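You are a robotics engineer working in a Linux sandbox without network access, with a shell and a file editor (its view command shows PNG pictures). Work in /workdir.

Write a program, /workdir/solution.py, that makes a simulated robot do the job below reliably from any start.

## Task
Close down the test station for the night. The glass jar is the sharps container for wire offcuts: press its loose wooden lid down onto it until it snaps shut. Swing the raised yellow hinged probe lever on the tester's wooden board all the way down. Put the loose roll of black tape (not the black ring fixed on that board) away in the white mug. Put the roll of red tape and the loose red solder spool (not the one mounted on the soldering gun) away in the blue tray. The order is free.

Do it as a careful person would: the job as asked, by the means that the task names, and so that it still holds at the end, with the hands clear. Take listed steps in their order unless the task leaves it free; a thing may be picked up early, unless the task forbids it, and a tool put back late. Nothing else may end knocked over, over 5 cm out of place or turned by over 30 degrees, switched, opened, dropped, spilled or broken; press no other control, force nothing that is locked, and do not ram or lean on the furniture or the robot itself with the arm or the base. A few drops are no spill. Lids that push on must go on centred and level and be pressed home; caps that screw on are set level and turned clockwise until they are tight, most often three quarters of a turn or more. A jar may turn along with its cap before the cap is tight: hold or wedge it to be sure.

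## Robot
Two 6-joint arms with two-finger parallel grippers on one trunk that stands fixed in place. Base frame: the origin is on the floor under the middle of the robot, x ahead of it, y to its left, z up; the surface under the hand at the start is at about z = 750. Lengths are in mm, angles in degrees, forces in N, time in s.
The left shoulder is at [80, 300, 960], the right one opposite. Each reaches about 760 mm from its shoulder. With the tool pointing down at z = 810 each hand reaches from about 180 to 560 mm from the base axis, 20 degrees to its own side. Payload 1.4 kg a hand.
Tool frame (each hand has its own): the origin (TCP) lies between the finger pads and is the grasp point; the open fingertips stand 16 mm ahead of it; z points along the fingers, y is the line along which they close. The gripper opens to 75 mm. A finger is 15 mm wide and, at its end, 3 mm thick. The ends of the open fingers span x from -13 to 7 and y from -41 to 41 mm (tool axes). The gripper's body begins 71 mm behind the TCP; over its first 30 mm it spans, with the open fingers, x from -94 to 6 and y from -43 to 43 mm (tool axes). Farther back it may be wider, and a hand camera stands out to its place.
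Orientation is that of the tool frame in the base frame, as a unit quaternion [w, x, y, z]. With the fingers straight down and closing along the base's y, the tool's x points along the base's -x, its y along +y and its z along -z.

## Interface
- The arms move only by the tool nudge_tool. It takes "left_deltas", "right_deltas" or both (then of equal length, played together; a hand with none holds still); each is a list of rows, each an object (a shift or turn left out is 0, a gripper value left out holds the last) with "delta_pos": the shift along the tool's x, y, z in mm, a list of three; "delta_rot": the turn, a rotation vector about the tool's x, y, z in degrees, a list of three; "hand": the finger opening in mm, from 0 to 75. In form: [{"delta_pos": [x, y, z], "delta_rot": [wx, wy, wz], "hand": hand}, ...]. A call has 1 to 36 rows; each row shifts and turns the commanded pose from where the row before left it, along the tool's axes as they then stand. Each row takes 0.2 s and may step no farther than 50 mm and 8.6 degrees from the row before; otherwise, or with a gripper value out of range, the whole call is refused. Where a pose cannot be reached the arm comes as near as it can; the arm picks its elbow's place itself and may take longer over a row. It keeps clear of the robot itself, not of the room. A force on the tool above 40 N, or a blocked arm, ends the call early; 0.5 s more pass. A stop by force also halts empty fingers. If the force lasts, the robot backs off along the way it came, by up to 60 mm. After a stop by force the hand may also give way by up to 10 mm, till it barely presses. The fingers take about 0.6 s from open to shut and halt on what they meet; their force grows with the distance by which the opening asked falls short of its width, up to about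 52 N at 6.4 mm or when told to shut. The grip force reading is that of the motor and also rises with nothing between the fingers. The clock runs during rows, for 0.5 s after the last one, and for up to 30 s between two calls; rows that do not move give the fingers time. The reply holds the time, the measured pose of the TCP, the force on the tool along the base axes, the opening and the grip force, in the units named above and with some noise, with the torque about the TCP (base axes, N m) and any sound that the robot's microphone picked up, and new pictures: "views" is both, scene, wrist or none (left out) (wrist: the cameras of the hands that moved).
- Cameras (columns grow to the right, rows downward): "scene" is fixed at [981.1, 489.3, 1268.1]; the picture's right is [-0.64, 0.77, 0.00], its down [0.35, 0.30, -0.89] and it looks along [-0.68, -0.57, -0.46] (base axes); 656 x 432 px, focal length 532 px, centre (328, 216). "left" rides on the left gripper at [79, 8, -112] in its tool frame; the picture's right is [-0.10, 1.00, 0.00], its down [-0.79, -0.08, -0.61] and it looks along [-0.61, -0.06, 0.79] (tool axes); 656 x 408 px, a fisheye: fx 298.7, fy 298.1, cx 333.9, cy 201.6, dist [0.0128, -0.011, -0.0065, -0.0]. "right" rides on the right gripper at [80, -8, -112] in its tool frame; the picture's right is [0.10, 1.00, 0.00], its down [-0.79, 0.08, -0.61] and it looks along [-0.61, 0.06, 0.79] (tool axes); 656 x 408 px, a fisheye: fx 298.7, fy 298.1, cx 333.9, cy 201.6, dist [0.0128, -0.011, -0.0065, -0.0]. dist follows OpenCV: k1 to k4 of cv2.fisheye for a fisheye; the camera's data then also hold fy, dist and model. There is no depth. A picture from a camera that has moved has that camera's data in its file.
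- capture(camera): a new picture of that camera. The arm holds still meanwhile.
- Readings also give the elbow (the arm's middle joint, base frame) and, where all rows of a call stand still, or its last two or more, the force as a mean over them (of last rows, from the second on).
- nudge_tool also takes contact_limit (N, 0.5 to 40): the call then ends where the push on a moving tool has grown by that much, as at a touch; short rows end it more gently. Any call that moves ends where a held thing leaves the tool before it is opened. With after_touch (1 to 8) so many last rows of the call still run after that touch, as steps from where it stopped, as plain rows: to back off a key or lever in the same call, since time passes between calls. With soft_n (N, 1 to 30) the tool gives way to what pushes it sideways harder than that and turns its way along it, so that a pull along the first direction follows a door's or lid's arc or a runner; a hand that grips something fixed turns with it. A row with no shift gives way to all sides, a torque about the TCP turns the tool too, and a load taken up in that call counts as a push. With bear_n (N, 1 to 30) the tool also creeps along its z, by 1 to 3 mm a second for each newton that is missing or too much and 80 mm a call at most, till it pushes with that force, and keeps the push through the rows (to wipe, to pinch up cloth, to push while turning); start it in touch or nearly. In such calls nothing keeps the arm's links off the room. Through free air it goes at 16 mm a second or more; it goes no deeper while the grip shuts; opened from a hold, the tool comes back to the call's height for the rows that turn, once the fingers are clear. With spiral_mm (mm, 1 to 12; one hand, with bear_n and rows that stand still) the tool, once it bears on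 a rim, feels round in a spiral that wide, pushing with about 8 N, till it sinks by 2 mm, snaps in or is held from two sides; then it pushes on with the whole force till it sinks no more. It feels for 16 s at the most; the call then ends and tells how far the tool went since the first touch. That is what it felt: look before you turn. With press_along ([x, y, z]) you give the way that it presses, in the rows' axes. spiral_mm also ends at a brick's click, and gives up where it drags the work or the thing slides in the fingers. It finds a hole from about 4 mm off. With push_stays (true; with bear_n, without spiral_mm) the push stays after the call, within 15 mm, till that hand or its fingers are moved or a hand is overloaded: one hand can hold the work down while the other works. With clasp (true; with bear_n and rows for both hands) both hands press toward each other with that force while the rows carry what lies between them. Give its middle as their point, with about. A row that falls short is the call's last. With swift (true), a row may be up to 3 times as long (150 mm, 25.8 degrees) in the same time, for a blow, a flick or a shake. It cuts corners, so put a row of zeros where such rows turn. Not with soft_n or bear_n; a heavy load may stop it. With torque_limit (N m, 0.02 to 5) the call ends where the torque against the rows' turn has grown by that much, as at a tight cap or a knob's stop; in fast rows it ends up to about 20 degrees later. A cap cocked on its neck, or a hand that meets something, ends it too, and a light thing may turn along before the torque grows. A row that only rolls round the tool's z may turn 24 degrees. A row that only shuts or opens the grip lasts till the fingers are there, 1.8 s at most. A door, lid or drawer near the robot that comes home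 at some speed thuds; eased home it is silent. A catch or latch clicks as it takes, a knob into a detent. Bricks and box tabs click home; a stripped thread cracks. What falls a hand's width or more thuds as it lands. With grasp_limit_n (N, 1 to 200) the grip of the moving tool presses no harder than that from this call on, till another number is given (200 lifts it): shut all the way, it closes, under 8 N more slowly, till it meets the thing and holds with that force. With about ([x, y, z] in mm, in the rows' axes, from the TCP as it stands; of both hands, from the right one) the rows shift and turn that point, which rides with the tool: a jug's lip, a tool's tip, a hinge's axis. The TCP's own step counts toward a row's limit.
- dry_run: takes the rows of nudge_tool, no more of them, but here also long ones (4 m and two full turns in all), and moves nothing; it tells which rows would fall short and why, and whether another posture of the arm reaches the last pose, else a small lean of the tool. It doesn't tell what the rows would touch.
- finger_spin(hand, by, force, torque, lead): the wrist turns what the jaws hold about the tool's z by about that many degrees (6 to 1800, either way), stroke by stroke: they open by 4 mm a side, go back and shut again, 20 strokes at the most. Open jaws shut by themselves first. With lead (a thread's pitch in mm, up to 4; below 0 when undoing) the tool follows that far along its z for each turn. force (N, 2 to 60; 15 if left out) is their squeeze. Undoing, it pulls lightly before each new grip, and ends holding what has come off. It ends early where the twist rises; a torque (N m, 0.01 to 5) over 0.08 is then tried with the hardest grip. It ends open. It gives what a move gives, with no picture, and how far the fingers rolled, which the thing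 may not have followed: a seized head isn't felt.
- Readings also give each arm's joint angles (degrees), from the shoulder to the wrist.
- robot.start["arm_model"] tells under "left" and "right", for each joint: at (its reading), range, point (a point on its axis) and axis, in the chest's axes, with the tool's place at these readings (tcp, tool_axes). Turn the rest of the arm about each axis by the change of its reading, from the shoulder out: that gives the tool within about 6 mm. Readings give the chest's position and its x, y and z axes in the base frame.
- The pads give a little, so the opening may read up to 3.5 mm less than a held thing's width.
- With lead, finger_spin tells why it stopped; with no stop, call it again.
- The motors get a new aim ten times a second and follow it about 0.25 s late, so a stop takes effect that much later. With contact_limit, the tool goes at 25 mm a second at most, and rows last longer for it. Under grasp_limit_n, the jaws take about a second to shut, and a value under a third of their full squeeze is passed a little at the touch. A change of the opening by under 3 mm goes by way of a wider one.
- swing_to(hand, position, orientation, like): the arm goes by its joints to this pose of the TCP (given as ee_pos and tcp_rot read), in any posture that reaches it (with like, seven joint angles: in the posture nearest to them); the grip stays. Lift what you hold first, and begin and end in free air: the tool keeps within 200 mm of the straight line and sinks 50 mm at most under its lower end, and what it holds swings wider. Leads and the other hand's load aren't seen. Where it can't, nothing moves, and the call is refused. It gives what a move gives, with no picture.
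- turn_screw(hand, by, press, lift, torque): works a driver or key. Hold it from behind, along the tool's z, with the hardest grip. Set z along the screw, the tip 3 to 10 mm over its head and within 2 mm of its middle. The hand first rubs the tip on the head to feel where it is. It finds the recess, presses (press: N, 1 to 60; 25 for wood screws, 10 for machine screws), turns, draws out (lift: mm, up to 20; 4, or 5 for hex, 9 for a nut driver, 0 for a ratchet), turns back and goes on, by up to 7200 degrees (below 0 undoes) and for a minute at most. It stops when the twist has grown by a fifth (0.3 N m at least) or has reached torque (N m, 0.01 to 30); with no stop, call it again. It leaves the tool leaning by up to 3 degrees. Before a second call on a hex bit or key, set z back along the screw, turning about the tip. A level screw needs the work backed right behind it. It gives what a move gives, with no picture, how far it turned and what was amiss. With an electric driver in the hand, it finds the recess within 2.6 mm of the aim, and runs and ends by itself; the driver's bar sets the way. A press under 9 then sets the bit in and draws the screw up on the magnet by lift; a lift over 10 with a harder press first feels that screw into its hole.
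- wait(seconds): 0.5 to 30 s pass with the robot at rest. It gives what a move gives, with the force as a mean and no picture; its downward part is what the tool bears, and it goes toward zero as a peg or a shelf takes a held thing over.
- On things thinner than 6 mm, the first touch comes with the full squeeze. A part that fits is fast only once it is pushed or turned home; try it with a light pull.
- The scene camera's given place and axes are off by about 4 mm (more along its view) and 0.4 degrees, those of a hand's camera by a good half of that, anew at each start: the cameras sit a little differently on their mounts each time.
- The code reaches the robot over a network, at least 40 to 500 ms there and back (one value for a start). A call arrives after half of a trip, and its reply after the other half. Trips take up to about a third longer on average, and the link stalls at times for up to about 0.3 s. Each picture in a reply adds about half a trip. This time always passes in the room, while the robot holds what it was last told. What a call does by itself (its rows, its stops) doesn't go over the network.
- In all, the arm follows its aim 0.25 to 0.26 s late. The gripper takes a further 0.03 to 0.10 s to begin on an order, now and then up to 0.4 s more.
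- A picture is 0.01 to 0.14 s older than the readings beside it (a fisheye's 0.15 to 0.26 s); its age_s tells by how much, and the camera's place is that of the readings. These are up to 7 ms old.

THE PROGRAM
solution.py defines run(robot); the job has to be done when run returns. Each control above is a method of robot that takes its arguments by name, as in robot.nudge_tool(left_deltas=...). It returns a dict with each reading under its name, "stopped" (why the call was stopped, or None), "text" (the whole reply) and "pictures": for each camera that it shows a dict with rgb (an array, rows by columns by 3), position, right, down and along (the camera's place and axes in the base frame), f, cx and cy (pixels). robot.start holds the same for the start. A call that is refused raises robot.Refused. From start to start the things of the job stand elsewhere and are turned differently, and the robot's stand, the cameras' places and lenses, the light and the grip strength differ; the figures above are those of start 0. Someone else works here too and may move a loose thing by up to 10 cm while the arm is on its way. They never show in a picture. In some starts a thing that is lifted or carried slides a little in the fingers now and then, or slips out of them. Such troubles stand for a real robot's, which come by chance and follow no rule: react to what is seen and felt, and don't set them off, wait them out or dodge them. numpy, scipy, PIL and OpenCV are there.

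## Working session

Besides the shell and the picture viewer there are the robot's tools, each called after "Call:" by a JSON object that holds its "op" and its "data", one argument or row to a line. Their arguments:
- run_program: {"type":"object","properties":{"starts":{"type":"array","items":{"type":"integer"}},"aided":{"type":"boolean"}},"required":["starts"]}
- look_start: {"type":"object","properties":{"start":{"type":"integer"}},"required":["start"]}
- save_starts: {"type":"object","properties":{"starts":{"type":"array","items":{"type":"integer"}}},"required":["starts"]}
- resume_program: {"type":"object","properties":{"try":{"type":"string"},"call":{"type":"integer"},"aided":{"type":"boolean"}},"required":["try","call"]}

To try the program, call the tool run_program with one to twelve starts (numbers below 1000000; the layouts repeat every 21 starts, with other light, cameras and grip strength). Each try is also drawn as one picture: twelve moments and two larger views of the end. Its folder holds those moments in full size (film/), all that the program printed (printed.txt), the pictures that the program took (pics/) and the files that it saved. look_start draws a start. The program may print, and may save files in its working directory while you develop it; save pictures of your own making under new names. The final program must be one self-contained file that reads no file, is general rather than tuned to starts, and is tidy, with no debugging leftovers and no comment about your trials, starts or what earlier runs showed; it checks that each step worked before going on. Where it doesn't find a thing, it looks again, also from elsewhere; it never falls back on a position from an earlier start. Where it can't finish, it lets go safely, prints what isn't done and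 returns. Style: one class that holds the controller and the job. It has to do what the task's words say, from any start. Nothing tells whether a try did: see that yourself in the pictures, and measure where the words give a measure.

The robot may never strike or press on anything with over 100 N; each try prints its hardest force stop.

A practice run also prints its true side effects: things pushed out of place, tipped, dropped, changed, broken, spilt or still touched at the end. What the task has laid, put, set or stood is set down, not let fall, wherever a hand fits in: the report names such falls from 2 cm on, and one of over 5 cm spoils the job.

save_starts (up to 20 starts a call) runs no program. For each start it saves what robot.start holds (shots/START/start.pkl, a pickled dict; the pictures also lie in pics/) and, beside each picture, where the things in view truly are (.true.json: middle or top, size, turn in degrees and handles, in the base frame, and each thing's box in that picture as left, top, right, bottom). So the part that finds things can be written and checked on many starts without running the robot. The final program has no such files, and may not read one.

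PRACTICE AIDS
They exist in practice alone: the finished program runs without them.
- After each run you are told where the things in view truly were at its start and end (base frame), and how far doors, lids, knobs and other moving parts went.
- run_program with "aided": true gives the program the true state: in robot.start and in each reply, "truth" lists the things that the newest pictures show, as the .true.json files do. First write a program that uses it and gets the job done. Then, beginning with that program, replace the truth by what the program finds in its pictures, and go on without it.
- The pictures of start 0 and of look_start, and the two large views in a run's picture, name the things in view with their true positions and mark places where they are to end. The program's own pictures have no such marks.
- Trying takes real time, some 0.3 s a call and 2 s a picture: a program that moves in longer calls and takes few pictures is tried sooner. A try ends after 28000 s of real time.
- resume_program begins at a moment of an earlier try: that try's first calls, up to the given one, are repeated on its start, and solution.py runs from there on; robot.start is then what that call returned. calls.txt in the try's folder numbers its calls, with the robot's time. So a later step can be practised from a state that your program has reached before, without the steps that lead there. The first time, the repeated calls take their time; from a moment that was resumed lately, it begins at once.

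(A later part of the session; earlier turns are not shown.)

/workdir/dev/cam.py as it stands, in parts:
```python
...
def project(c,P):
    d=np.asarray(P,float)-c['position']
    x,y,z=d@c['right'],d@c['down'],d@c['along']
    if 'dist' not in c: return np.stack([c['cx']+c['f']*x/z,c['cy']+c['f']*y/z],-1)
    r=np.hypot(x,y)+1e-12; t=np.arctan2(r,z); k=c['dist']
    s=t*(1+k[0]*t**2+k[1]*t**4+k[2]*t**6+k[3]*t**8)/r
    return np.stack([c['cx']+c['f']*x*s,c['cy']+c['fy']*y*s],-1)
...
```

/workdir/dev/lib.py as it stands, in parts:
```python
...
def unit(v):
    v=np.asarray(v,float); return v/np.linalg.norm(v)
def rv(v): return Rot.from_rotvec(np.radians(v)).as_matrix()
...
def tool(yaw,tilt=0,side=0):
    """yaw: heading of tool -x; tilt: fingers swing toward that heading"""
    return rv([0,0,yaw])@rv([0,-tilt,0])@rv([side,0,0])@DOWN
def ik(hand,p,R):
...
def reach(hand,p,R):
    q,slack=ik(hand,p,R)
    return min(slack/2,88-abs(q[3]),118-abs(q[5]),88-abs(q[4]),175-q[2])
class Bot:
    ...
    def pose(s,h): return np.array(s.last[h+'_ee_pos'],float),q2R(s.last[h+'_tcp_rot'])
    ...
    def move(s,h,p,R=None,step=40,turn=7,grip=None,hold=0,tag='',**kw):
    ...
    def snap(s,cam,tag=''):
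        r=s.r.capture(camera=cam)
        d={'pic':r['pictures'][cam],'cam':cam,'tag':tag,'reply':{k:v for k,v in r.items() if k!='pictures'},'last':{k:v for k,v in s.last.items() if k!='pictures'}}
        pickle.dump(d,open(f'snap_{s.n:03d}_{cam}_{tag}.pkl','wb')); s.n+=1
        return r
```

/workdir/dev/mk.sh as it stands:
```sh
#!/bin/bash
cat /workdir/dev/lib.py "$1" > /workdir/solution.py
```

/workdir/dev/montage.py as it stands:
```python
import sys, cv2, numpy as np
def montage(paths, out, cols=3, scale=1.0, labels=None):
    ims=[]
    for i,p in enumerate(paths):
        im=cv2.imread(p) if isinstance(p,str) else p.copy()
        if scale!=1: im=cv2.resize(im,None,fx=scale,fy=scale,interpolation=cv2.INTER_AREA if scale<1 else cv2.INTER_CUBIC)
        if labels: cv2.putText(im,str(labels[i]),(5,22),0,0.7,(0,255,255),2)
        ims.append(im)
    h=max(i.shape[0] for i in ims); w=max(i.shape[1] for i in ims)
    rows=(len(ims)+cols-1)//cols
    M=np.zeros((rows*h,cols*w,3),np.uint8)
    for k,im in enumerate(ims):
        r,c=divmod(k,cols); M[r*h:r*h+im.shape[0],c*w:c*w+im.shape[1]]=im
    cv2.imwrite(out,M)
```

View /workdir/dev/z.png

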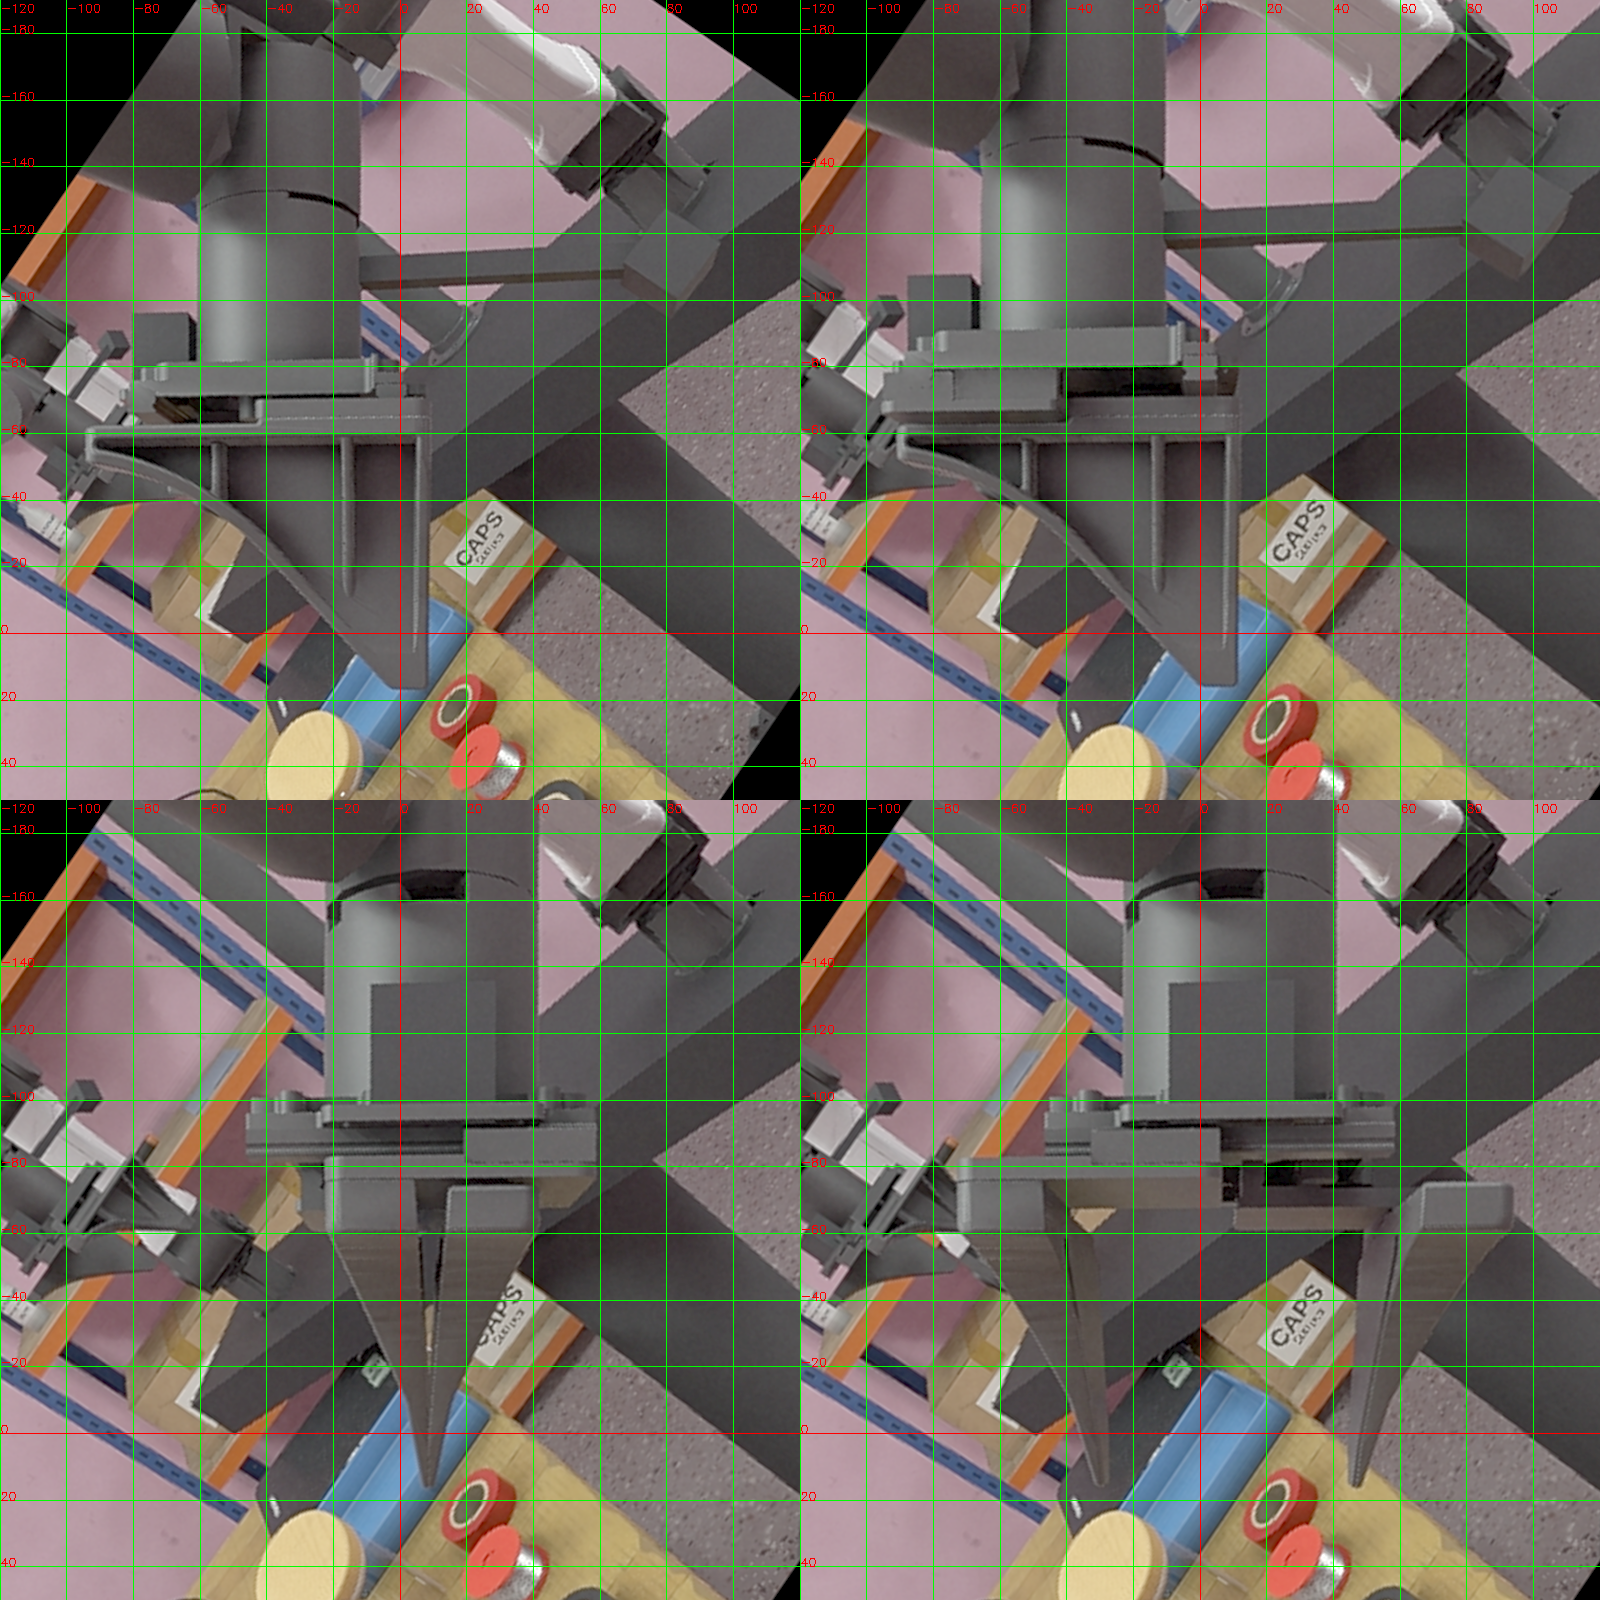

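```bash
cd /workdir && cat > dev/e2.py <<'E'
def run(robot):
    b=Bot(robot)
    T={}
    for t in robot.start['truth']:
        T.setdefault(t['name'],[]).append(t)
    sp=np.array(T['solder spool'][0]['centre'])
    def go(h,p,yaw,tilt,side=0):
        s=1 if h=='left' else -1
        az=np.degrees(np.arctan2(p[1]-300*s,p[0]-60))
        R=tool(az,tilt,side)@rv([0,0,yaw])
        if reach(h,p,R)<1: print('skip',p,yaw,tilt,reach(h,p,R)); return
        b.move(h,p,R,hold=1); b.snap(h,'cal')
    for h in('left','right'):
        home=b.cmd[h]
        b.move(h,home[0]*[1,1,0]+[0,0,max(960,home[0][2])],tool(0,10))
        for p,yaw,tilt in [([400,30,960],0,0),([400,30,910],0,0),([400,30,910],60,0),([400,30,910],-60,0),([400,30,910],0,0),([470,60,930],0,20),([470,60,930],80,20),([470,60,930],-80,20),([560,60,920],0,40),([560,60,920],80,40),([400,30,960],0,0)]:
            go(h,np.array(p,float),yaw,tilt)
        b.move(h,[300,300 if h=='left' else -300,980],tool(0,0))
E
dev/mk.sh dev/e2.py
```

```text
(no output)
```

Call:
{"op": "run_program", "data": {
  "starts": [1,14],
  "aided": true
}}

```text
start 1: the program ran to its end; ended at 46 s after 30 calls; force stops 0; side effects: none; picture: runs/004_start1/film.png
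truly, at the start (base frame, mm): glass storage jar middle [495.0, -28.0, 792.0], turned -135.0 degrees; probe lever middle [534.0, -246.0, 823.0], turned to 95.0 degrees (shut 0.0, open 95.0); insulating tape middle [571.0, 159.0, 759.0], turned -49.0 degrees; mug middle [615.0, 37.0, 797.0], turned 151.0 degrees; solder spool middle [453.0, 99.0, 764.0], turned -76.0 degrees; blue tray middle [333.0, -101.0, 765.0], turned -139.0 degrees; insulating tape middle [372.0, 49.0, 759.0], turned -125.0 degrees; led tester cord middle [514.0, -343.0, 776.0]; kitchen scale middle [226.0, -247.0, 759.0], turned -135.0 degrees; fume fan cord middle [576.0, -314.0, 761.0]; led tester plug middle [516.0, -460.0, 787.0], turned -135.0 degrees; fume fan plug middle [445.0, -530.0, 787.0], turned -135.0 degrees; test button middle [625.0, -206.0, 817.0], slid to -0.0 (shut 0.0, open 4.0); soldering gun plug middle [455.0, 125.0, 665.0], turned -135.0 degrees; lid middle [492.0, -32.0, 844.0], turned -135.0 degrees; gun power switch middle [664.0, 307.0, 786.0], slid to 8.0 (shut 0.0, open 8.0)
truly, at the end (base frame, mm): glass storage jar middle [495.0, -28.0, 792.0], turned -135.0 degrees; probe lever middle [534.0, -246.0, 823.0], turned to 95.0 degrees (shut 0.0, open 95.0); insulating tape middle [571.0, 159.0, 759.0], turned -49.0 degrees; mug middle [615.0, 37.0, 797.0], turned 151.0 degrees; solder spool middle [453.0, 99.0, 764.0], turned -76.0 degrees; blue tray middle [333.0, -101.0, 765.0], turned -139.0 degrees; insulating tape middle [372.0, 49.0, 759.0], turned -125.0 degrees; lid middle [492.0, -32.0, 844.0], turned -135.0 degrees; kitchen scale tare button middle [127.0, -226.0, 769.0], slid to -0.0 (shut 0.0, open 2.0); kitchen scale middle [226.0, -247.0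, 759.0], turned -135.0 degrees; short wire middle [491.0, -24.0, 756.0], turned -135.0 degrees; short wire middle [503.0, -37.0, 756.0], turned -135.0 degrees; gun power switch middle [664.0, 307.0, 786.0], slid to 8.0 (shut 0.0, open 8.0); soldering gun middle [700.0, 338.0, 766.0], turned -133.0 degrees
truly, parts that move: probe lever turns from 0 (shut) to 95 (open) degrees: 95 at the start, 95 to 95 on the way, 95 at the end; test button slides from 0 (shut) to 4 (open) mm: -0 at the start, -0 to -0 on the way, -0 at the end; gun power switch slides from 0 (shut) to 8 (open) mm: 8 at the start, 8 to 8 on the way, 8 at the end; voltage dial turns from -40 (shut) to 40 (open) degrees: 0 at the start, 0 to 0 on the way, 0 at the end; tester power switch slides from 0 (shut) to 12 (open) mm: 0 at the start, 0 to 0 on the way, 0 at the end; kitchen scale tare button slides from 0 (shut) to 2 (open) mm: -0 at the start, -0 to -0 on the way, -0 at the end; pliers handle turns from 0 (shut) to 32 (open) degrees: 17 at the start, 17 to 17 on the way, 17 at the end
[1.0]  left cmd[395.6 301.4 960. ] err[ 0.3 -0.4 -4.5] rot[ 0.   0.6 -0.2] F[ 0.3 -0.3 -1.5] w75.1 g0.0 stop=None
skip [400.  30. 960.] 0 0 -15.92622593636294
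[3.1]  left cmd[400.  30. 910.] err[-1.3  1.9  4.8] rot[-0.  -0.7  0.3] F[-5.5  4.8 -1.3] w75.1 g0.0 stop=None
[5.8]  left cmd[400.  30. 910.] err[ 0.8  2.2 -3.5] rot[0.5 0.3 0.4] F[ 5.1 -4.   1.5] w75.1 g0.0 stop=None
[10.3]  left cmd[400.  30. 910.] err[-0.6 -1.4 -4.7] rot[ 0.6  0.5 -0.5] F[ 4.5 -3.8  0.3] w75.1 g0.1 stop=None
[13.0]  left cmd[400.  30. 910.] err[0.8 0.3 3.6] rot[-0.2 -0.4  0.6] F[-5.2  4.9 -1.4] w75.1 g0.1 stop=None
[14.6]  left cmd[470.  60. 930.] err[-1.1 -0.7 -4.1] rot[0.2 0.9 0.2] F[ 3.9 -3.3  0.4] w75.1 g0.0 stop=None
[17.9]  left cmd[470.  60. 930.] err[ 0.5  1.2 -4.7] rot[-0.   0.9  0.4] F[ 4.6 -2.6  1.1] w75.1 g0.0 stop=None
[23.4]  left cmd[470.  60. 930.] err[-0.6 -1.1 -4.2] rot[ 0.6  0.5 -0.5] F[ 6.6 -2.5  0.4] w75.1 g0.1 stop=None
[26.7]  left cmd[560.  60. 920.] err[0.5 0.4 6.2] rot[-0.2 -0.4  0.6] F[-5.5  2.8  0.1] w75.1 g0.1 stop=None
[30.0]  left cmd[560.  60. 920.] err[ 0.6  2.3 -5.5] rot[0.2 0.9 0.5] F[ 5.4 -2.5  0.3] w75.1 g0.0 stop=None
skip [400.  30. 960.] 0 0 -15.92622593636294
[33.8]  left cmd[300. 300. 980.] err[ 2.1 -0.3 -1. ] rot[ 0.5 -0.2 -0.3] F[3.5 0.  1.3] w75.1 g0.1 stop=None
[34.8]  right cmd[ 397.2 -299.7  960. ] err[ 1.5  0.  -4.2] rot[-0.   0.8  0.2] F[ 2.2  0.9 -1.5] w75.1 g0.0 stop=None
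skip [400.  30. 960.] 0 0 -18.28884604019646
skip [400.  30. 910.] 0 0 -9.17040818419197
skip [400.  30. 910.] 60 0 -4.3516821216051085
skip [400.  30. 910.] -60 0 -4.3516821216051085
skip [400.  30. 910.] 0 0 -9.17040818419197
skip [470.  60. 930.] 0 20 -6.224773955075364
[37.6]  right cmd[470.  60. 930.] err[-1.6  0.8  4.3] rot[ 0.5 -0.3  0.2] F[-4.4 -3.6 -1.7] w75.1 g0.0 stop=None
[39.6]  right cmd[470.  60. 930.] err[ 0.3 -0.9  4.1] rot[  32.3   27.8 -114.7] F[-3.9 -2.8  1.4] w75.1 g0.1 stop=None
[42.9]  right cmd[560.  60. 920.] err[-124.1  -54.7  -49.5] rot[  28.    28.7 -106.2] F[ 3.4  3.4 -0.2] w75.1 g0.0 stop=None
[43.8]  right cmd[560.  60. 920.] err[-123.9  -55.   -49.5] rot[-13.1  22.5 -36.3] F[3.4 2.  0.1] w75.1 g0.2 stop=None
skip [400.  30. 960.] 0 0 -18.28884604019646
[45.9]  right cmd[ 300. -300.  980.] err[-63.6 239.1  28.9] rot[ -4.3   5.5 -56.3] F[4.7 6.3 3.4] w75.1 g0.1 stop=None

start 14: the program ran to its end; ended at 59 s after 30 calls; force stops 0; side effects: none; picture: runs/004_start14/film.png
truly, at the start (base frame, mm): glass storage jar middle [495.0, -28.0, 792.0], turned -135.0 degrees; probe lever middle [534.0, -246.0, 823.0], turned to 95.0 degrees (shut 0.0, open 95.0); insulating tape middle [535.0, 146.0, 759.0], turned 128.0 degrees; mug middle [613.0, 64.0, 797.0], turned 135.0 degrees; solder spool middle [460.0, 106.0, 764.0], turned -135.0 degrees; blue tray middle [350.0, -110.0, 765.0], turned -132.0 degrees; insulating tape middle [395.0, 54.0, 759.0], turned -140.0 degrees; kitchen scale middle [226.0, -247.0, 759.0], turned -135.0 degrees; lid middle [492.0, -32.0, 844.0], turned -135.0 degrees; soldering gun plug middle [455.0, 125.0, 665.0], turned -135.0 degrees; led tester cord middle [514.0, -343.0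, 776.0]
truly, at the end (base frame, mm): glass storage jar middle [495.0, -28.0, 792.0], turned -135.0 degrees; probe lever middle [534.0, -246.0, 823.0], turned to 95.0 degrees (shut 0.0, open 95.0); insulating tape middle [535.0, 146.0, 759.0], turned 128.0 degrees; mug middle [613.0, 64.0, 797.0], turned 135.0 degrees; solder spool middle [460.0, 106.0, 764.0], turned -135.0 degrees; blue tray middle [350.0, -110.0, 765.0], turned -132.0 degrees; insulating tape middle [395.0, 54.0, 759.0], turned -140.0 degrees; lid middle [492.0, -32.0, 844.0], turned -135.0 degrees; kitchen scale middle [226.0, -247.0, 759.0], turned -135.0 degrees; kitchen scale tare button middle [127.0, -226.0, 769.0], slid to -0.0 (shut 0.0, open 2.0); short wire middle [491.0, -24.0, 756.0], turned -135.0 degrees; soldering gun middle [700.0, 338.0, 766.0], turned -133.0 degrees
truly, parts that move: probe lever turns from 0 (shut) to 95 (open) degrees: 95 at the start, 95 to 95 on the way, 95 at the end; test button slides from 0 (shut) to 4 (open) mm: -0 at the start, -0 to -0 on the way, -0 at the end; voltage dial turns from -40 (shut) to 40 (open) degrees: 0 at the start, 0 to 0 on the way, 0 at the end; tester power switch slides from 0 (shut) to 12 (open) mm: 0 at the start, 0 to 0 on the way, 0 at the end; pliers handle turns from 0 (shut) to 32 (open) degrees: 17 at the start, 17 to 17 on the way, 17 at the end; gun power switch slides from 0 (shut) to 8 (open) mm: 8 at the start, 8 to 8 on the way, 8 at the end; kitchen scale tare button slides from 0 (shut) to 2 (open) mm: -0 at the start, -0 to -0 on the way, -0 at the end
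[1.1]  left cmd[ 305.3  300.2 1033.5] err[ 0.5 -0.4 -0.5] rot[ 0.2  0.4 -0.2] F[5.4 0.6 4.4] w75.0 g0.0 stop=None
skip [400.  30. 960.] 0 0 -15.92622593636294
[3.9]  left cmd[400.  30. 910.] err[0.9 0.4 5.1] rot[-0.3 -0.5  0.4] F[-0.5 -0.2  0.9] w75.0 g0.0 stop=None
[7.5]  left cmd[400.  30. 910.] err[-0.5  1.6 -5.1] rot[0.4 0.5 0.4] F[ 3.5 -3.3  0.4] w75.0 g0.0 stop=None
[12.8]  left cmd[400.  30. 910.] err[-1.3 -0.5 -5.1] rot[ 0.3  0.6 -0.6] F[ 5.5 -3.3  0.1] w75.0 g0.1 stop=None
[16.5]  left cmd[400.  30. 910.] err[0.3 1.2 3.4] rot[-0.5 -0.4  0.4] F[-8.2  8.6 -2. ] w75.0 g0.0 stop=None
[19.0]  left cmd[470.  60. 930.] err[-2.4  0.3 -5.5] rot[ 0.3  0.7 -0.1] F[ 5.2 -4.1  0.9] w75.0 g0.0 stop=None
[23.3]  left cmd[470.  60. 930.] err[-0.1  1.7 -5.7] rot[0.2 0.8 0.2] F[ 4.6 -3.   0.8] w75.0 g0.1 stop=None
[29.7]  left cmd[470.  60. 930.] err[-0.7 -0.3 -4.5] rot[ 0.4  0.5 -0.4] F[ 6.3 -4.   0.7] w75.0 g0.0 stop=None
[33.8]  left cmd[560.  60. 920.] err[0.3 0.6 6.9] rot[-0.2 -0.5  0.4] F[ 0.9 -0.7  1.2] w75.0 g0.0 stop=None
[38.0]  left cmd[560.  60. 920.] err[ 0.6  1.2 -5.8] rot[0.2 0.9 0.3] F[ 6.7 -4.1  0. ] w75.0 g0.0 stop=None
skip [400.  30. 960.] 0 0 -15.92622593636294
[42.8]  left cmd[300. 300. 980.] err[ 1.6 -1.7  1.2] rot[ 0.2 -0.2  0. ] F[ 1.4 -0.9  1.1] w75.0 g0.0 stop=None
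[44.2]  right cmd[ 230.7 -144.  1034.6] err[0.1 0.3 0.1] rot[0.1 0.2 0. ] F[3.8 1.9 4.1] w75.0 g0.0 stop=None
skip [400.  30. 960.] 0 0 -18.28884604019646
skip [400.  30. 910.] 0 0 -9.17040818419197
skip [400.  30. 910.] 60 0 -4.3516821216051085
skip [400.  30. 910.] -60 0 -4.3516821216051085
skip [400.  30. 910.] 0 0 -9.17040818419197
skip [470.  60. 930.] 0 20 -6.224773955075364
[47.2]  right cmd[470.  60. 930.] err[-1.3 -2.1  3. ] rot[ 0.  -0.4  0.2] F[-10.7  -7.9  -3.8] w75.0 g0.0 stop=None
[50.1]  right cmd[470.  60. 930.] err[-0.8 -2.6  2.2] rot[  31.8   27.7 -114.5] F[-5.6 -5.3 -1.7] w75.0 g0.1 stop=None
[54.4]  right cmd[560.  60. 920.] err[-123.4  -55.4  -48.3] rot[  28.1   28.5 -106.4] F[ 3.3  3.1 -0.2] w75.0 g0.0 stop=None
[56.1]  right cmd[560.  60. 920.] err[-123.2  -55.8  -48.3] rot[-13.1  22.3 -36.7] F[ 2.3  1.4 -1.2] w75.0 g0.0 stop=None
skip [400.  30. 960.] 0 0 -18.28884604019646
[59.1]  right cmd[ 300. -300.  980.] err[-64.5 238.6  28.5] rot[ -4.7   5.5 -56.1] F[4.4 2.9 1. ] w75.0 g0.1 stop=None
```

```bash
cd /workdir && cat > dev/truth.py <<'E'
import json,numpy as np
def truth(s):
    T={}
    for c in ('scene','left','right'):
        for t in json.load(open(f'/workdir/shots/{s%21}/pics/000_{c}.true.json'))['things']:
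            T[(t['name'],tuple(t['centre']))]=t
    return sort_truth(list(T.values()))
def sort_truth(L):
    o={}
    tapes=sorted([t for t in L if t['name']=='insulating tape'],key=lambda t:t['centre'][1])
    if len(tapes)==2: o['red'],o['black']=[np.array(t['centre']) for t in tapes]
    for t in L:
        c=np.array(t['centre'])
        if t['name']=='solder spool': o['spool']=c
        if t['name']=='mug':
            a=np.radians(t['yaw']); o['mug']=c-18.8*np.array([np.cos(a),np.sin(a),0]); o['mug_yaw']=t['yaw']
        if t['name']=='glass storage jar': o['jar']=c
        if t['name']=='lid': o['lid']=c
        if t['name']=='blue tray': o['tray']=c; o['tray_yaw']=t['yaw']
        if t['name']=='probe lever': o['pivot']=np.array(t['pivot']); o['axis']=np.array(t['axis'])
    return o
E
python3 - <<'E'
import sys,glob; sys.path.insert(0,'/workdir/dev')
from lib import *; from cam import *; from montage import *; from truth import *
T=truth(1); ims=[]
a=np.linspace(0,2*np.pi,24); C=np.c_[np.cos(a),np.sin(a),0*a]
for f in sorted(glob.glob('/workdir/runs/004_start1/snap*.pkl'))[:9]:
    d=pickle.load(open(f,'rb')); c=d['pic']; im=c['rgb'][...,::-1].copy()
    for n,r,z in(('red',31,769),('black',31,769),('spool',27,778),('mug',39,845)):
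        for u in project(c,np.r_[T[n][:2],z]+r*C): cv2.circle(im,(int(u[0]),int(u[1])),1,(0,255,0),-1)
    ims.append(im)
montage(ims,'/workdir/dev/z.png',3)
E
```

```text
(no output)
```

View /workdir/dev/z.png

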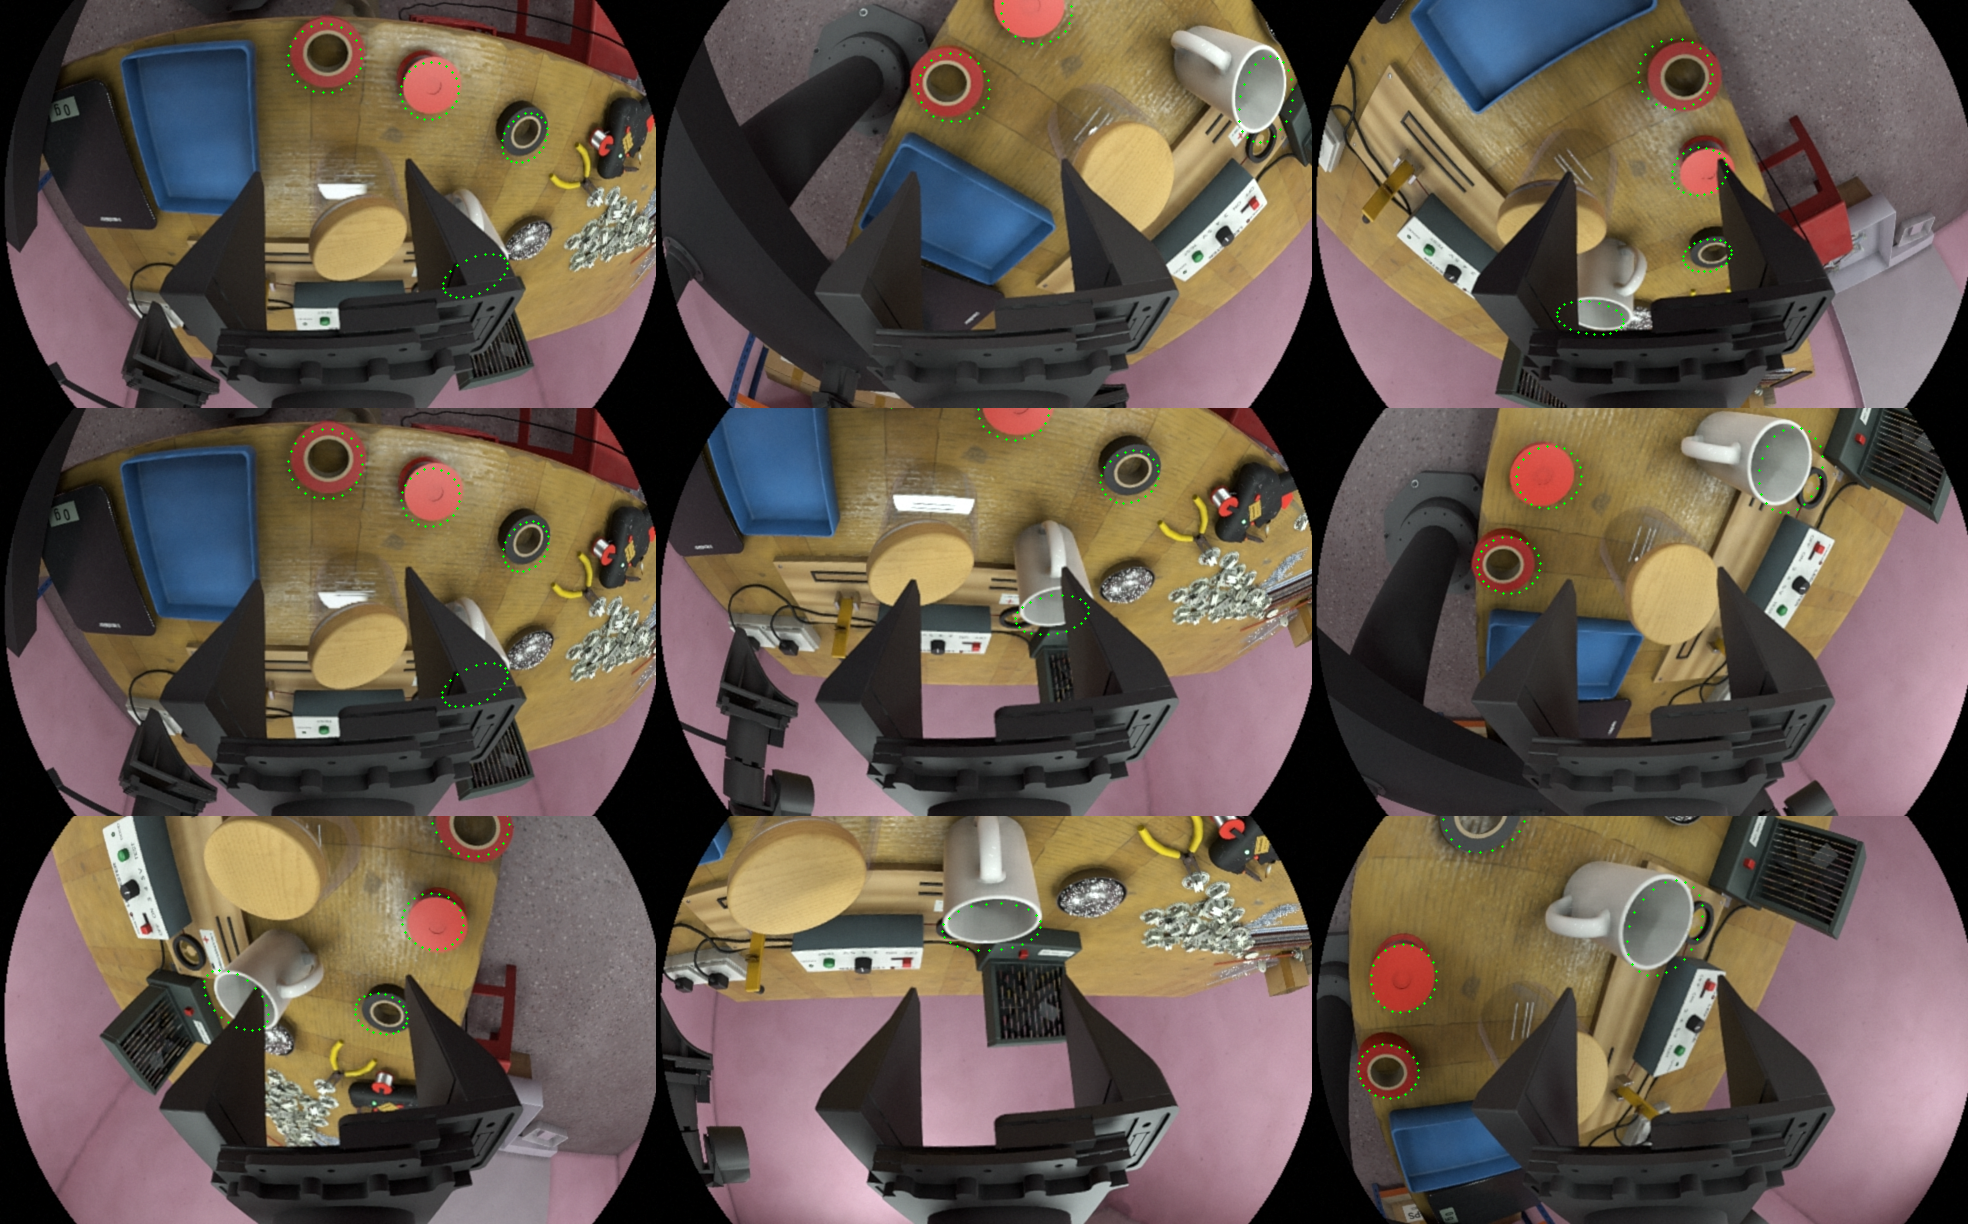

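```bash
cd /workdir && cat >> dev/lib.py <<'E'
def az(h,p): return np.degrees(np.arctan2(p[1]-(300 if h=='left' else -300),p[0]-60))
def th(r,name): return [t for t in r['truth'] if t['name']==name]
def extra(r):
    keys=('clock','_ee_pos','_tcp_rot','_contact_force','_mean force','_ft_torque','_grip_width','_grasp_force','_joint angles','_elbow','chest','joints allow')
    return [l for l in r['text'].split('\n') if not any(k in l.split(':')[0] for k in keys)]
E
cat > dev/e3.py <<'E'
def run(robot):
    b=Bot(robot); h='right'
    lid=np.array(th(robot.start,'lid')[0]['centre']); jar=np.array(th(robot.start,'glass storage jar')[0]['centre'])
    hi=unit((lid-jar)*[1,1,0])
    P=jar+hi*25; R=tool(az(h,P),25); tip=R@np.array([2,0,16.])
    P[2]=900
    print(reach(h,P-tip,R))
    b.move(h,b.cmd[h][0]*[1,1,0]+[0,0,940],tool(0,15),grip=0)
    b.move(h,P-tip,R); b.snap(h,'lid')
    for z in (870,864,858,852,846,840,834,828,822,816):
        P[2]=z
        r=b.move(h,P-tip,R,step=3,hold=2,views='scene')
        t=th(r,'lid')[0]; print('     ',t['centre'],t['tilt'],th(r,'glass storage jar')[0]['centre'],r[h+'_mean force'],extra(r))
        if r['stopped']: break
    b.cmd[h]=b.pose(h)
    b.move(h,b.cmd[h][0]+[0,0,60]); r=b.snap('scene'); print(th(r,'lid')); b.snap(h,'lid')
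E
dev/mk.sh dev/e3.py
```

```text
(no output)
```

Call:
{"op": "run_program", "data": {
  "starts": [1],
  "aided": true
}}

```text
start 1: the program ran to its end; ended at 20 s after 16 calls; force stops 0; side effects: none; picture: runs/005_start1/film.png
truly, at the start (base frame, mm): glass storage jar middle [495.0, -28.0, 792.0], turned -135.0 degrees; probe lever middle [534.0, -246.0, 823.0], turned to 95.0 degrees (shut 0.0, open 95.0); insulating tape middle [571.0, 159.0, 759.0], turned -49.0 degrees; mug middle [615.0, 37.0, 797.0], turned 151.0 degrees; solder spool middle [453.0, 99.0, 764.0], turned -76.0 degrees; blue tray middle [333.0, -101.0, 765.0], turned -139.0 degrees; insulating tape middle [372.0, 49.0, 759.0], turned -125.0 degrees; led tester cord middle [514.0, -343.0, 776.0]; kitchen scale middle [226.0, -247.0, 759.0], turned -135.0 degrees; fume fan cord middle [576.0, -314.0, 761.0]; led tester plug middle [516.0, -460.0, 787.0], turned -135.0 degrees; fume fan plug middle [445.0, -530.0, 787.0], turned -135.0 degrees; test button middle [625.0, -206.0, 817.0], slid to -0.0 (shut 0.0, open 4.0); soldering gun plug middle [455.0, 125.0, 665.0], turned -135.0 degrees; lid middle [492.0, -32.0, 844.0], turned -135.0 degrees; gun power switch middle [664.0, 307.0, 786.0], slid to 8.0 (shut 0.0, open 8.0)
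truly, at the end (base frame, mm): glass storage jar middle [495.0, -28.0, 792.0], turned -135.0 degrees; probe lever middle [534.0, -246.0, 823.0], turned to 95.0 degrees (shut 0.0, open 95.0); insulating tape middle [571.0, 159.0, 759.0], turned -49.0 degrees; mug middle [615.0, 37.0, 797.0], turned 151.0 degrees; solder spool middle [453.0, 99.0, 764.0], turned -76.0 degrees; blue tray middle [333.0, -101.0, 765.0], turned -139.0 degrees; insulating tape middle [372.0, 49.0, 759.0], turned -125.0 degrees; lid middle [492.0, -31.0, 842.0], turned -134.0 degrees; short wire middle [499.0, -32.0, 756.0], turned -135.0 degrees; short wire middle [491.0, -24.0, 756.0], turned -135.0 degrees; short wire middle [504.0, -37.0, 756.0], turned -135.0 degrees; test button middle [625.0, -206.0, 817.0], slid to -0.0 (shut 0.0, open 4.0); voltage dial middle [660.0, -177.0, 820.0], turned to 0.0 degrees (shut -40.0, open 40.0); tester power switch middle [700.0, -134.0, 818.0], slid to 0.0 (shut 0.0, open 12.0); soldering gun plug middle [455.0, 125.0, 665.0], turned -135.0 degrees; gun power switch middle [664.0, 307.0, 786.0], slid to 8.0 (shut 0.0, open 8.0)
truly, parts that move: probe lever turns from 0 (shut) to 95 (open) degrees: 95 at the start, 95 to 95 on the way, 95 at the end; test button slides from 0 (shut) to 4 (open) mm: -0 at the start, -0 to -0 on the way, -0 at the end; gun power switch slides from 0 (shut) to 8 (open) mm: 8 at the start, 8 to 8 on the way, 8 at the end; voltage dial turns from -40 (shut) to 40 (open) degrees: 0 at the start, 0 to 0 on the way, 0 at the end; tester power switch slides from 0 (shut) to 12 (open) mm: 0 at the start, 0 to 0 on the way, 0 at the end
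34.88048663431775
[1.2]  right cmd[ 397.2 -299.7  940. ] err[ 0.6  0.5 -2.4] rot[-0.1  0.5  0.2] F[ 4.6 -0.2  0.8] w0.0 g37.5 stop=None
[3.1]  right cmd[475.8 -50.5 915.3] err[-3.4 -0.5  3.6] rot[ 0.1  0.  -0.5] F[-5.4 -3.6  0. ] w0.0 g38.1 stop=None
[6.2]  right cmd[475.8 -50.5 885.3] err[-0.1  0.8  7.5] rot[ 0.3 -0.4 -0.4] F[0.4 0.2 2.4] w0.0 g37.7 stop=None
      [492.0, -32.0, 844.0] 19 [495.0, -28.0, 792.0] [-0.46, 0.47, 2.24] []
[7.6]  right cmd[475.8 -50.5 879.3] err[0.1 1.1 7. ] rot[ 0.3 -0.4 -0.4] F[0.  0.4 2. ] w0.0 g38.8 stop=None
      [492.0, -32.0, 844.0] 19 [495.0, -28.0, 792.0] [-0.21, 0.3, 1.86] []
[9.0]  right cmd[475.8 -50.5 873.3] err[-0.2  0.9  7.8] rot[ 0.3 -0.4 -0.4] F[-0.4 -0.6  1.4] w0.0 g38.2 stop=None
      [492.0, -32.0, 844.0] 19 [495.0, -28.0, 792.0] [0.47, 0.39, 2.06] []
[10.4]  right cmd[475.8 -50.5 867.3] err[0.6 1.3 8.6] rot[ 0.4 -0.5 -0.4] F[-0.2 -0.5  2.1] w0.0 g38.4 stop=None
      [492.0, -31.0, 842.0] 12 [495.0, -28.0, 792.0] [-0.09, -0.21, 2.0] []
[11.8]  right cmd[475.8 -50.5 861.3] err[ 3.   2.9 13.8] rot[ 0.8 -1.3 -0.4] F[1.6 1.4 3.7] w0.0 g38.1 stop=None
      [492.0, -31.0, 842.0] 12 [495.0, -28.0, 792.0] [0.71, 0.55, 3.51] []
[13.2]  right cmd[475.8 -50.5 855.3] err[ 6.4  4.8 18.6] rot[ 1.3 -2.1 -0.4] F[0.3 0.8 5.5] w0.0 g38.4 stop=None
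      [492.0, -31.0, 842.0] 12 [495.0, -28.0, 792.0] [0.25, 0.27, 4.86] []
[14.6]  right cmd[475.8 -50.5 849.3] err[ 9.5  6.7 23.2] rot[ 1.9 -2.9 -0.4] F[-1.2  0.1  5.5] w0.0 g37.9 stop=None
      [492.0, -31.0, 842.0] 12 [495.0, -28.0, 792.0] [0.36, 0.17, 6.24] []
[16.0]  right cmd[475.8 -50.5 843.3] err[12.2  8.7 28.1] rot[ 2.5 -3.7 -0.3] F[0.2 0.7 6.8] w0.0 g37.9 stop=None
      [492.0, -31.0, 842.0] 12 [495.0, -28.0, 792.0] [0.23, 0.78, 7.39] []
[17.4]  right cmd[475.8 -50.5 837.3] err[14.5 10.  33.2] rot[ 2.9 -4.5 -0.4] F[-0.8 -0.2  7.8] w0.0 g38.3 stop=None
      [492.0, -31.0, 842.0] 12 [495.0, -28.0, 792.0] [-1.9, -0.83, 8.31] []
[18.8]  right cmd[475.8 -50.5 831.3] err[17.5 11.8 38. ] rot[ 3.3 -5.4 -0.4] F[-0.8 -1.5  8.8] w0.0 g38.4 stop=None
      [492.0, -31.0, 842.0] 12 [495.0, -28.0, 792.0] [-1.38, -0.27, 9.17] []
[19.8]  right cmd[493.3 -38.7 929.3] err[-13.5  -8.3 -34. ] rot[-2.9  5.  -0. ] F[-4.6 -3.5 -2.2] w0.0 g38.2 stop=None
[{'name': 'lid', 'centre': [492.0, -31.0, 842.0], 'size': [90.0, 90.0, 25.0], 'yaw': -134.0, 'tilt': 12, 'foot_top_z': [820.0, 864.0]}]
```

```bash
cd /workdir && ls runs/005_start1/pics | tr '\n' ' '; python3 - <<'E'
import sys,glob; sys.path.insert(0,'/workdir/dev')
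from montage import *
fs=sorted(glob.glob('/workdir/runs/005_start1/pics/*scene.png')); w=sorted(glob.glob('/workdir/runs/005_start1/pics/*right.png'))
ims=[cv2.resize(cv2.imread(f)[160:320,190:370],None,fx=3,fy=3,interpolation=cv2.INTER_CUBIC) for f in (fs[1],fs[4],fs[-2],fs[-1])]+[cv2.imread(f) for f in w[1:]]
montage(ims,'/workdir/dev/z.png',3)
E
```

```text
000_left.json 000_left.png 000_right.json 000_right.png 000_scene.json 000_scene.png 003_right.json 003_right.png 004_scene.json 004_scene.png 005_scene.json 005_scene.png 006_scene.json 006_scene.png 007_scene.json 007_scene.png 008_scene.json 008_scene.png 009_scene.json 009_scene.png 010_scene.json 010_scene.png 011_scene.json 011_scene.png 012_scene.json 012_scene.png 013_scene.json 013_scene.png 015_scene.json 015_scene.png 016_right.json 016_right.png 
```

View /workdir/dev/z.png

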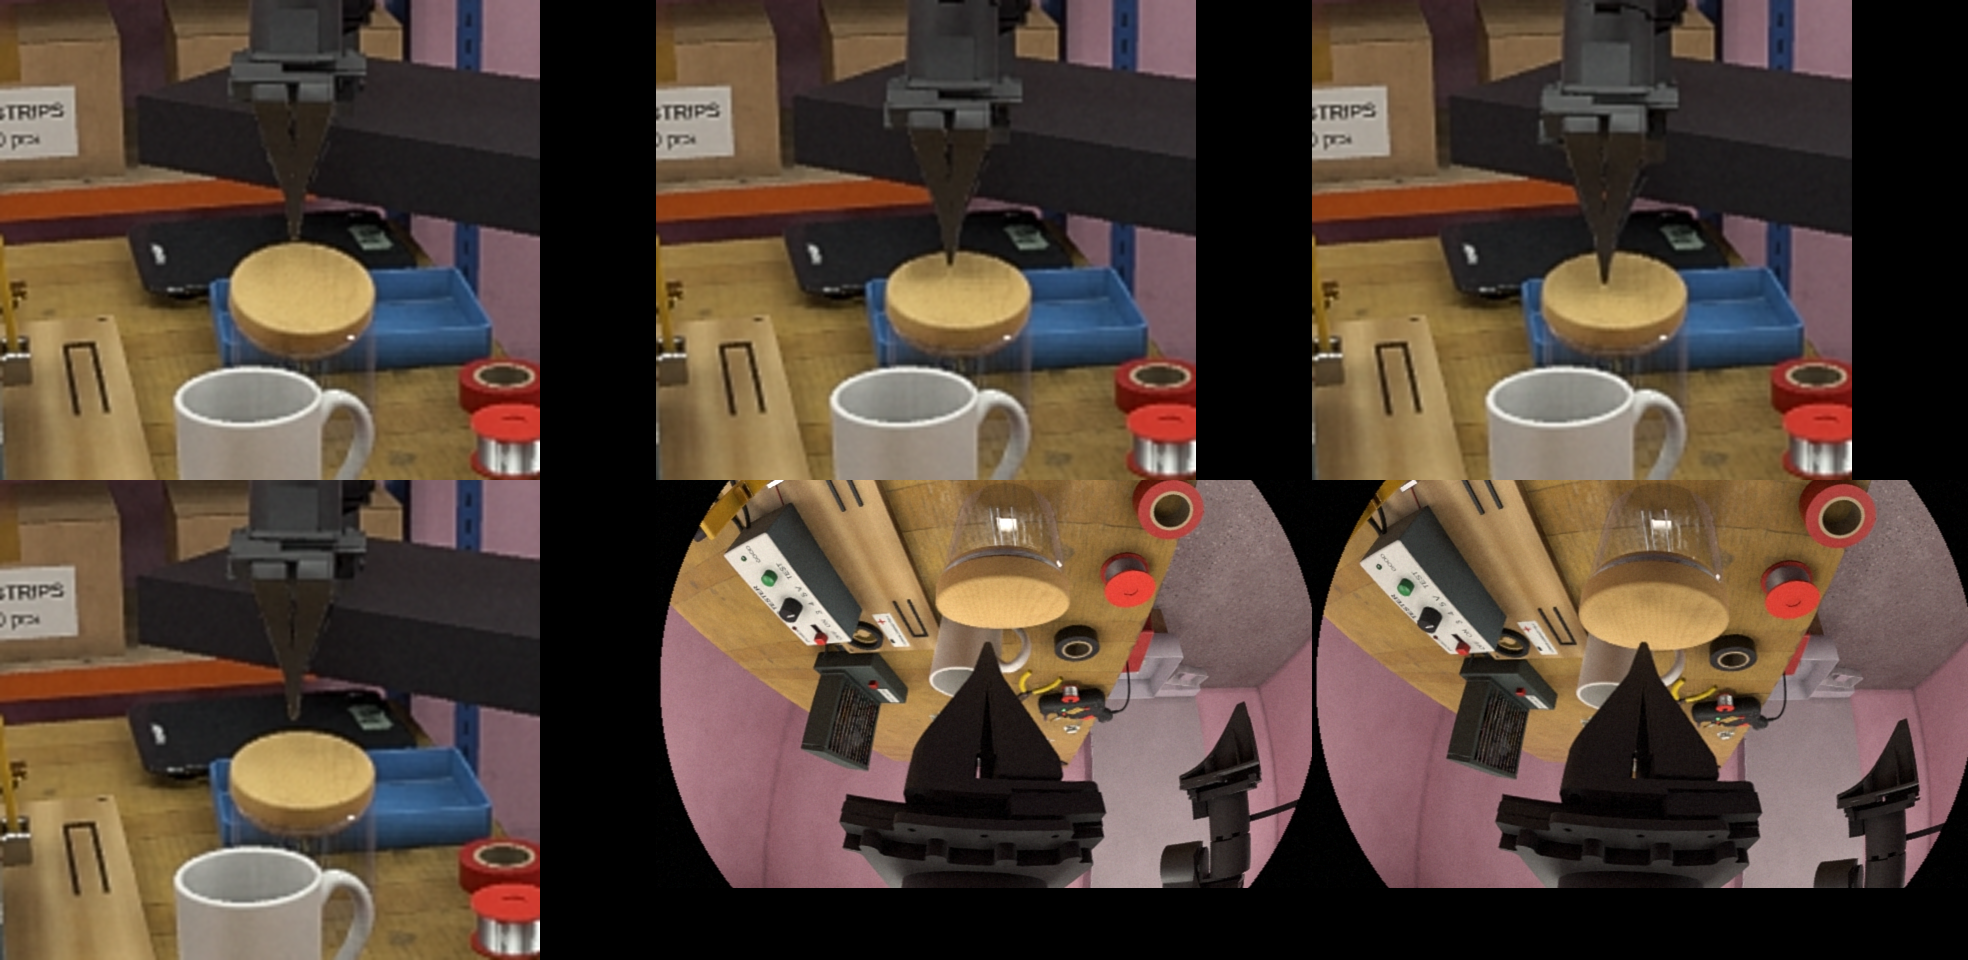

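```bash
cd /workdir && cat >> dev/lib.py <<'E'
def fk(hand,q):
    s=1 if hand=='left' else -1
    A=rv([0,0,q[0]]); n=A[:,1]; p1=np.array([60,300*s,960.]); p2=p1+20*A[:,0]
    p3=p2+264*(A@rv([0,q[1],0]))[:,2]; p4=p3+252.2*(A@rv([0,q[1]+q[2]-13.75,0]))[:,2]
    B=A@rv([0,q[1]+q[2]+q[3],0]); w=p4+73.9*B[:,2]
    R=B@rv([-q[4],0,0])@rv([0,0,q[5]])
    return w+R@np.array([44,0,166.4]),R,np.array([p1,p2,p3,p4,w,w]),np.array([[0,0,1],n,n,n,-B[:,0],R[:,2]])
def torques(hand,q,F,at=(0,0,0)):
    p,R,P,A=fk(hand,q); return np.einsum('ij,ij->i',A,np.cross(p+R@np.array(at,float)-P,F))/1000
E
python3 - <<'E'
import sys; sys.path.insert(0,'/workdir/dev')
from lib import *
np.set_printoptions(precision=2)
h='right'; P=np.array([477.3,-45.7,0]); R=tool(az(h,P),25)
for z,e,r,F in [(873.3,[-.2,.9,7.8],[.3,-.4,-.4],[.47,.39,2.06]),(855.3,[6.4,4.8,18.6],[1.3,-2.1,-.4],[.25,.27,4.86]),(843.3,[12.2,8.7,28.1],[2.5,-3.7,-.3],[.23,.78,7.39]),(831.3,[17.5,11.8,38],[3.3,-5.4,-.4],[-1.38,-.27,9.17])]:
    pc=np.array([475.8,-50.5,z]); qc=ik(h,pc,R)[0]; qm=ik(h,pc+e,rv(r)@R)[0]
    t=torques(h,qm,F); print(qm-qc,t,t/np.radians(qm-qc), fk(h,qc)[0]-pc)
E
```

```text
[ 0.12 -0.8  -0.38  0.68 -0.18  0.49] [ 0.04 -1.01 -0.81 -0.27  0.02  0.  ] [ 21.41  71.81 123.38 -22.97  -5.04   0.48] [ 0. -0.  0.]
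[ 0.12 -1.51 -1.22  0.25 -0.2   0.48] [ 0.05 -2.33 -1.64 -0.43  0.02  0.  ] [ 23.89  88.57  77.09 -97.25  -4.87   0.55] [ 0. -0.  0.]
[ 0.08 -2.32 -1.51 -0.63  0.04  0.45] [ 0.27 -3.6  -2.56 -0.73  0.1   0.03] [185.91  88.9   97.2   66.16 151.03   3.23] [0. 0. 0.]
[ 0.16 -3.28 -1.64 -1.41 -0.22  0.51] [ 0.24 -4.34 -2.61 -0.5   0.08  0.02] [ 89.58  75.72  91.39  20.3  -20.61   2.38] [ 0. -0.  0.]
```

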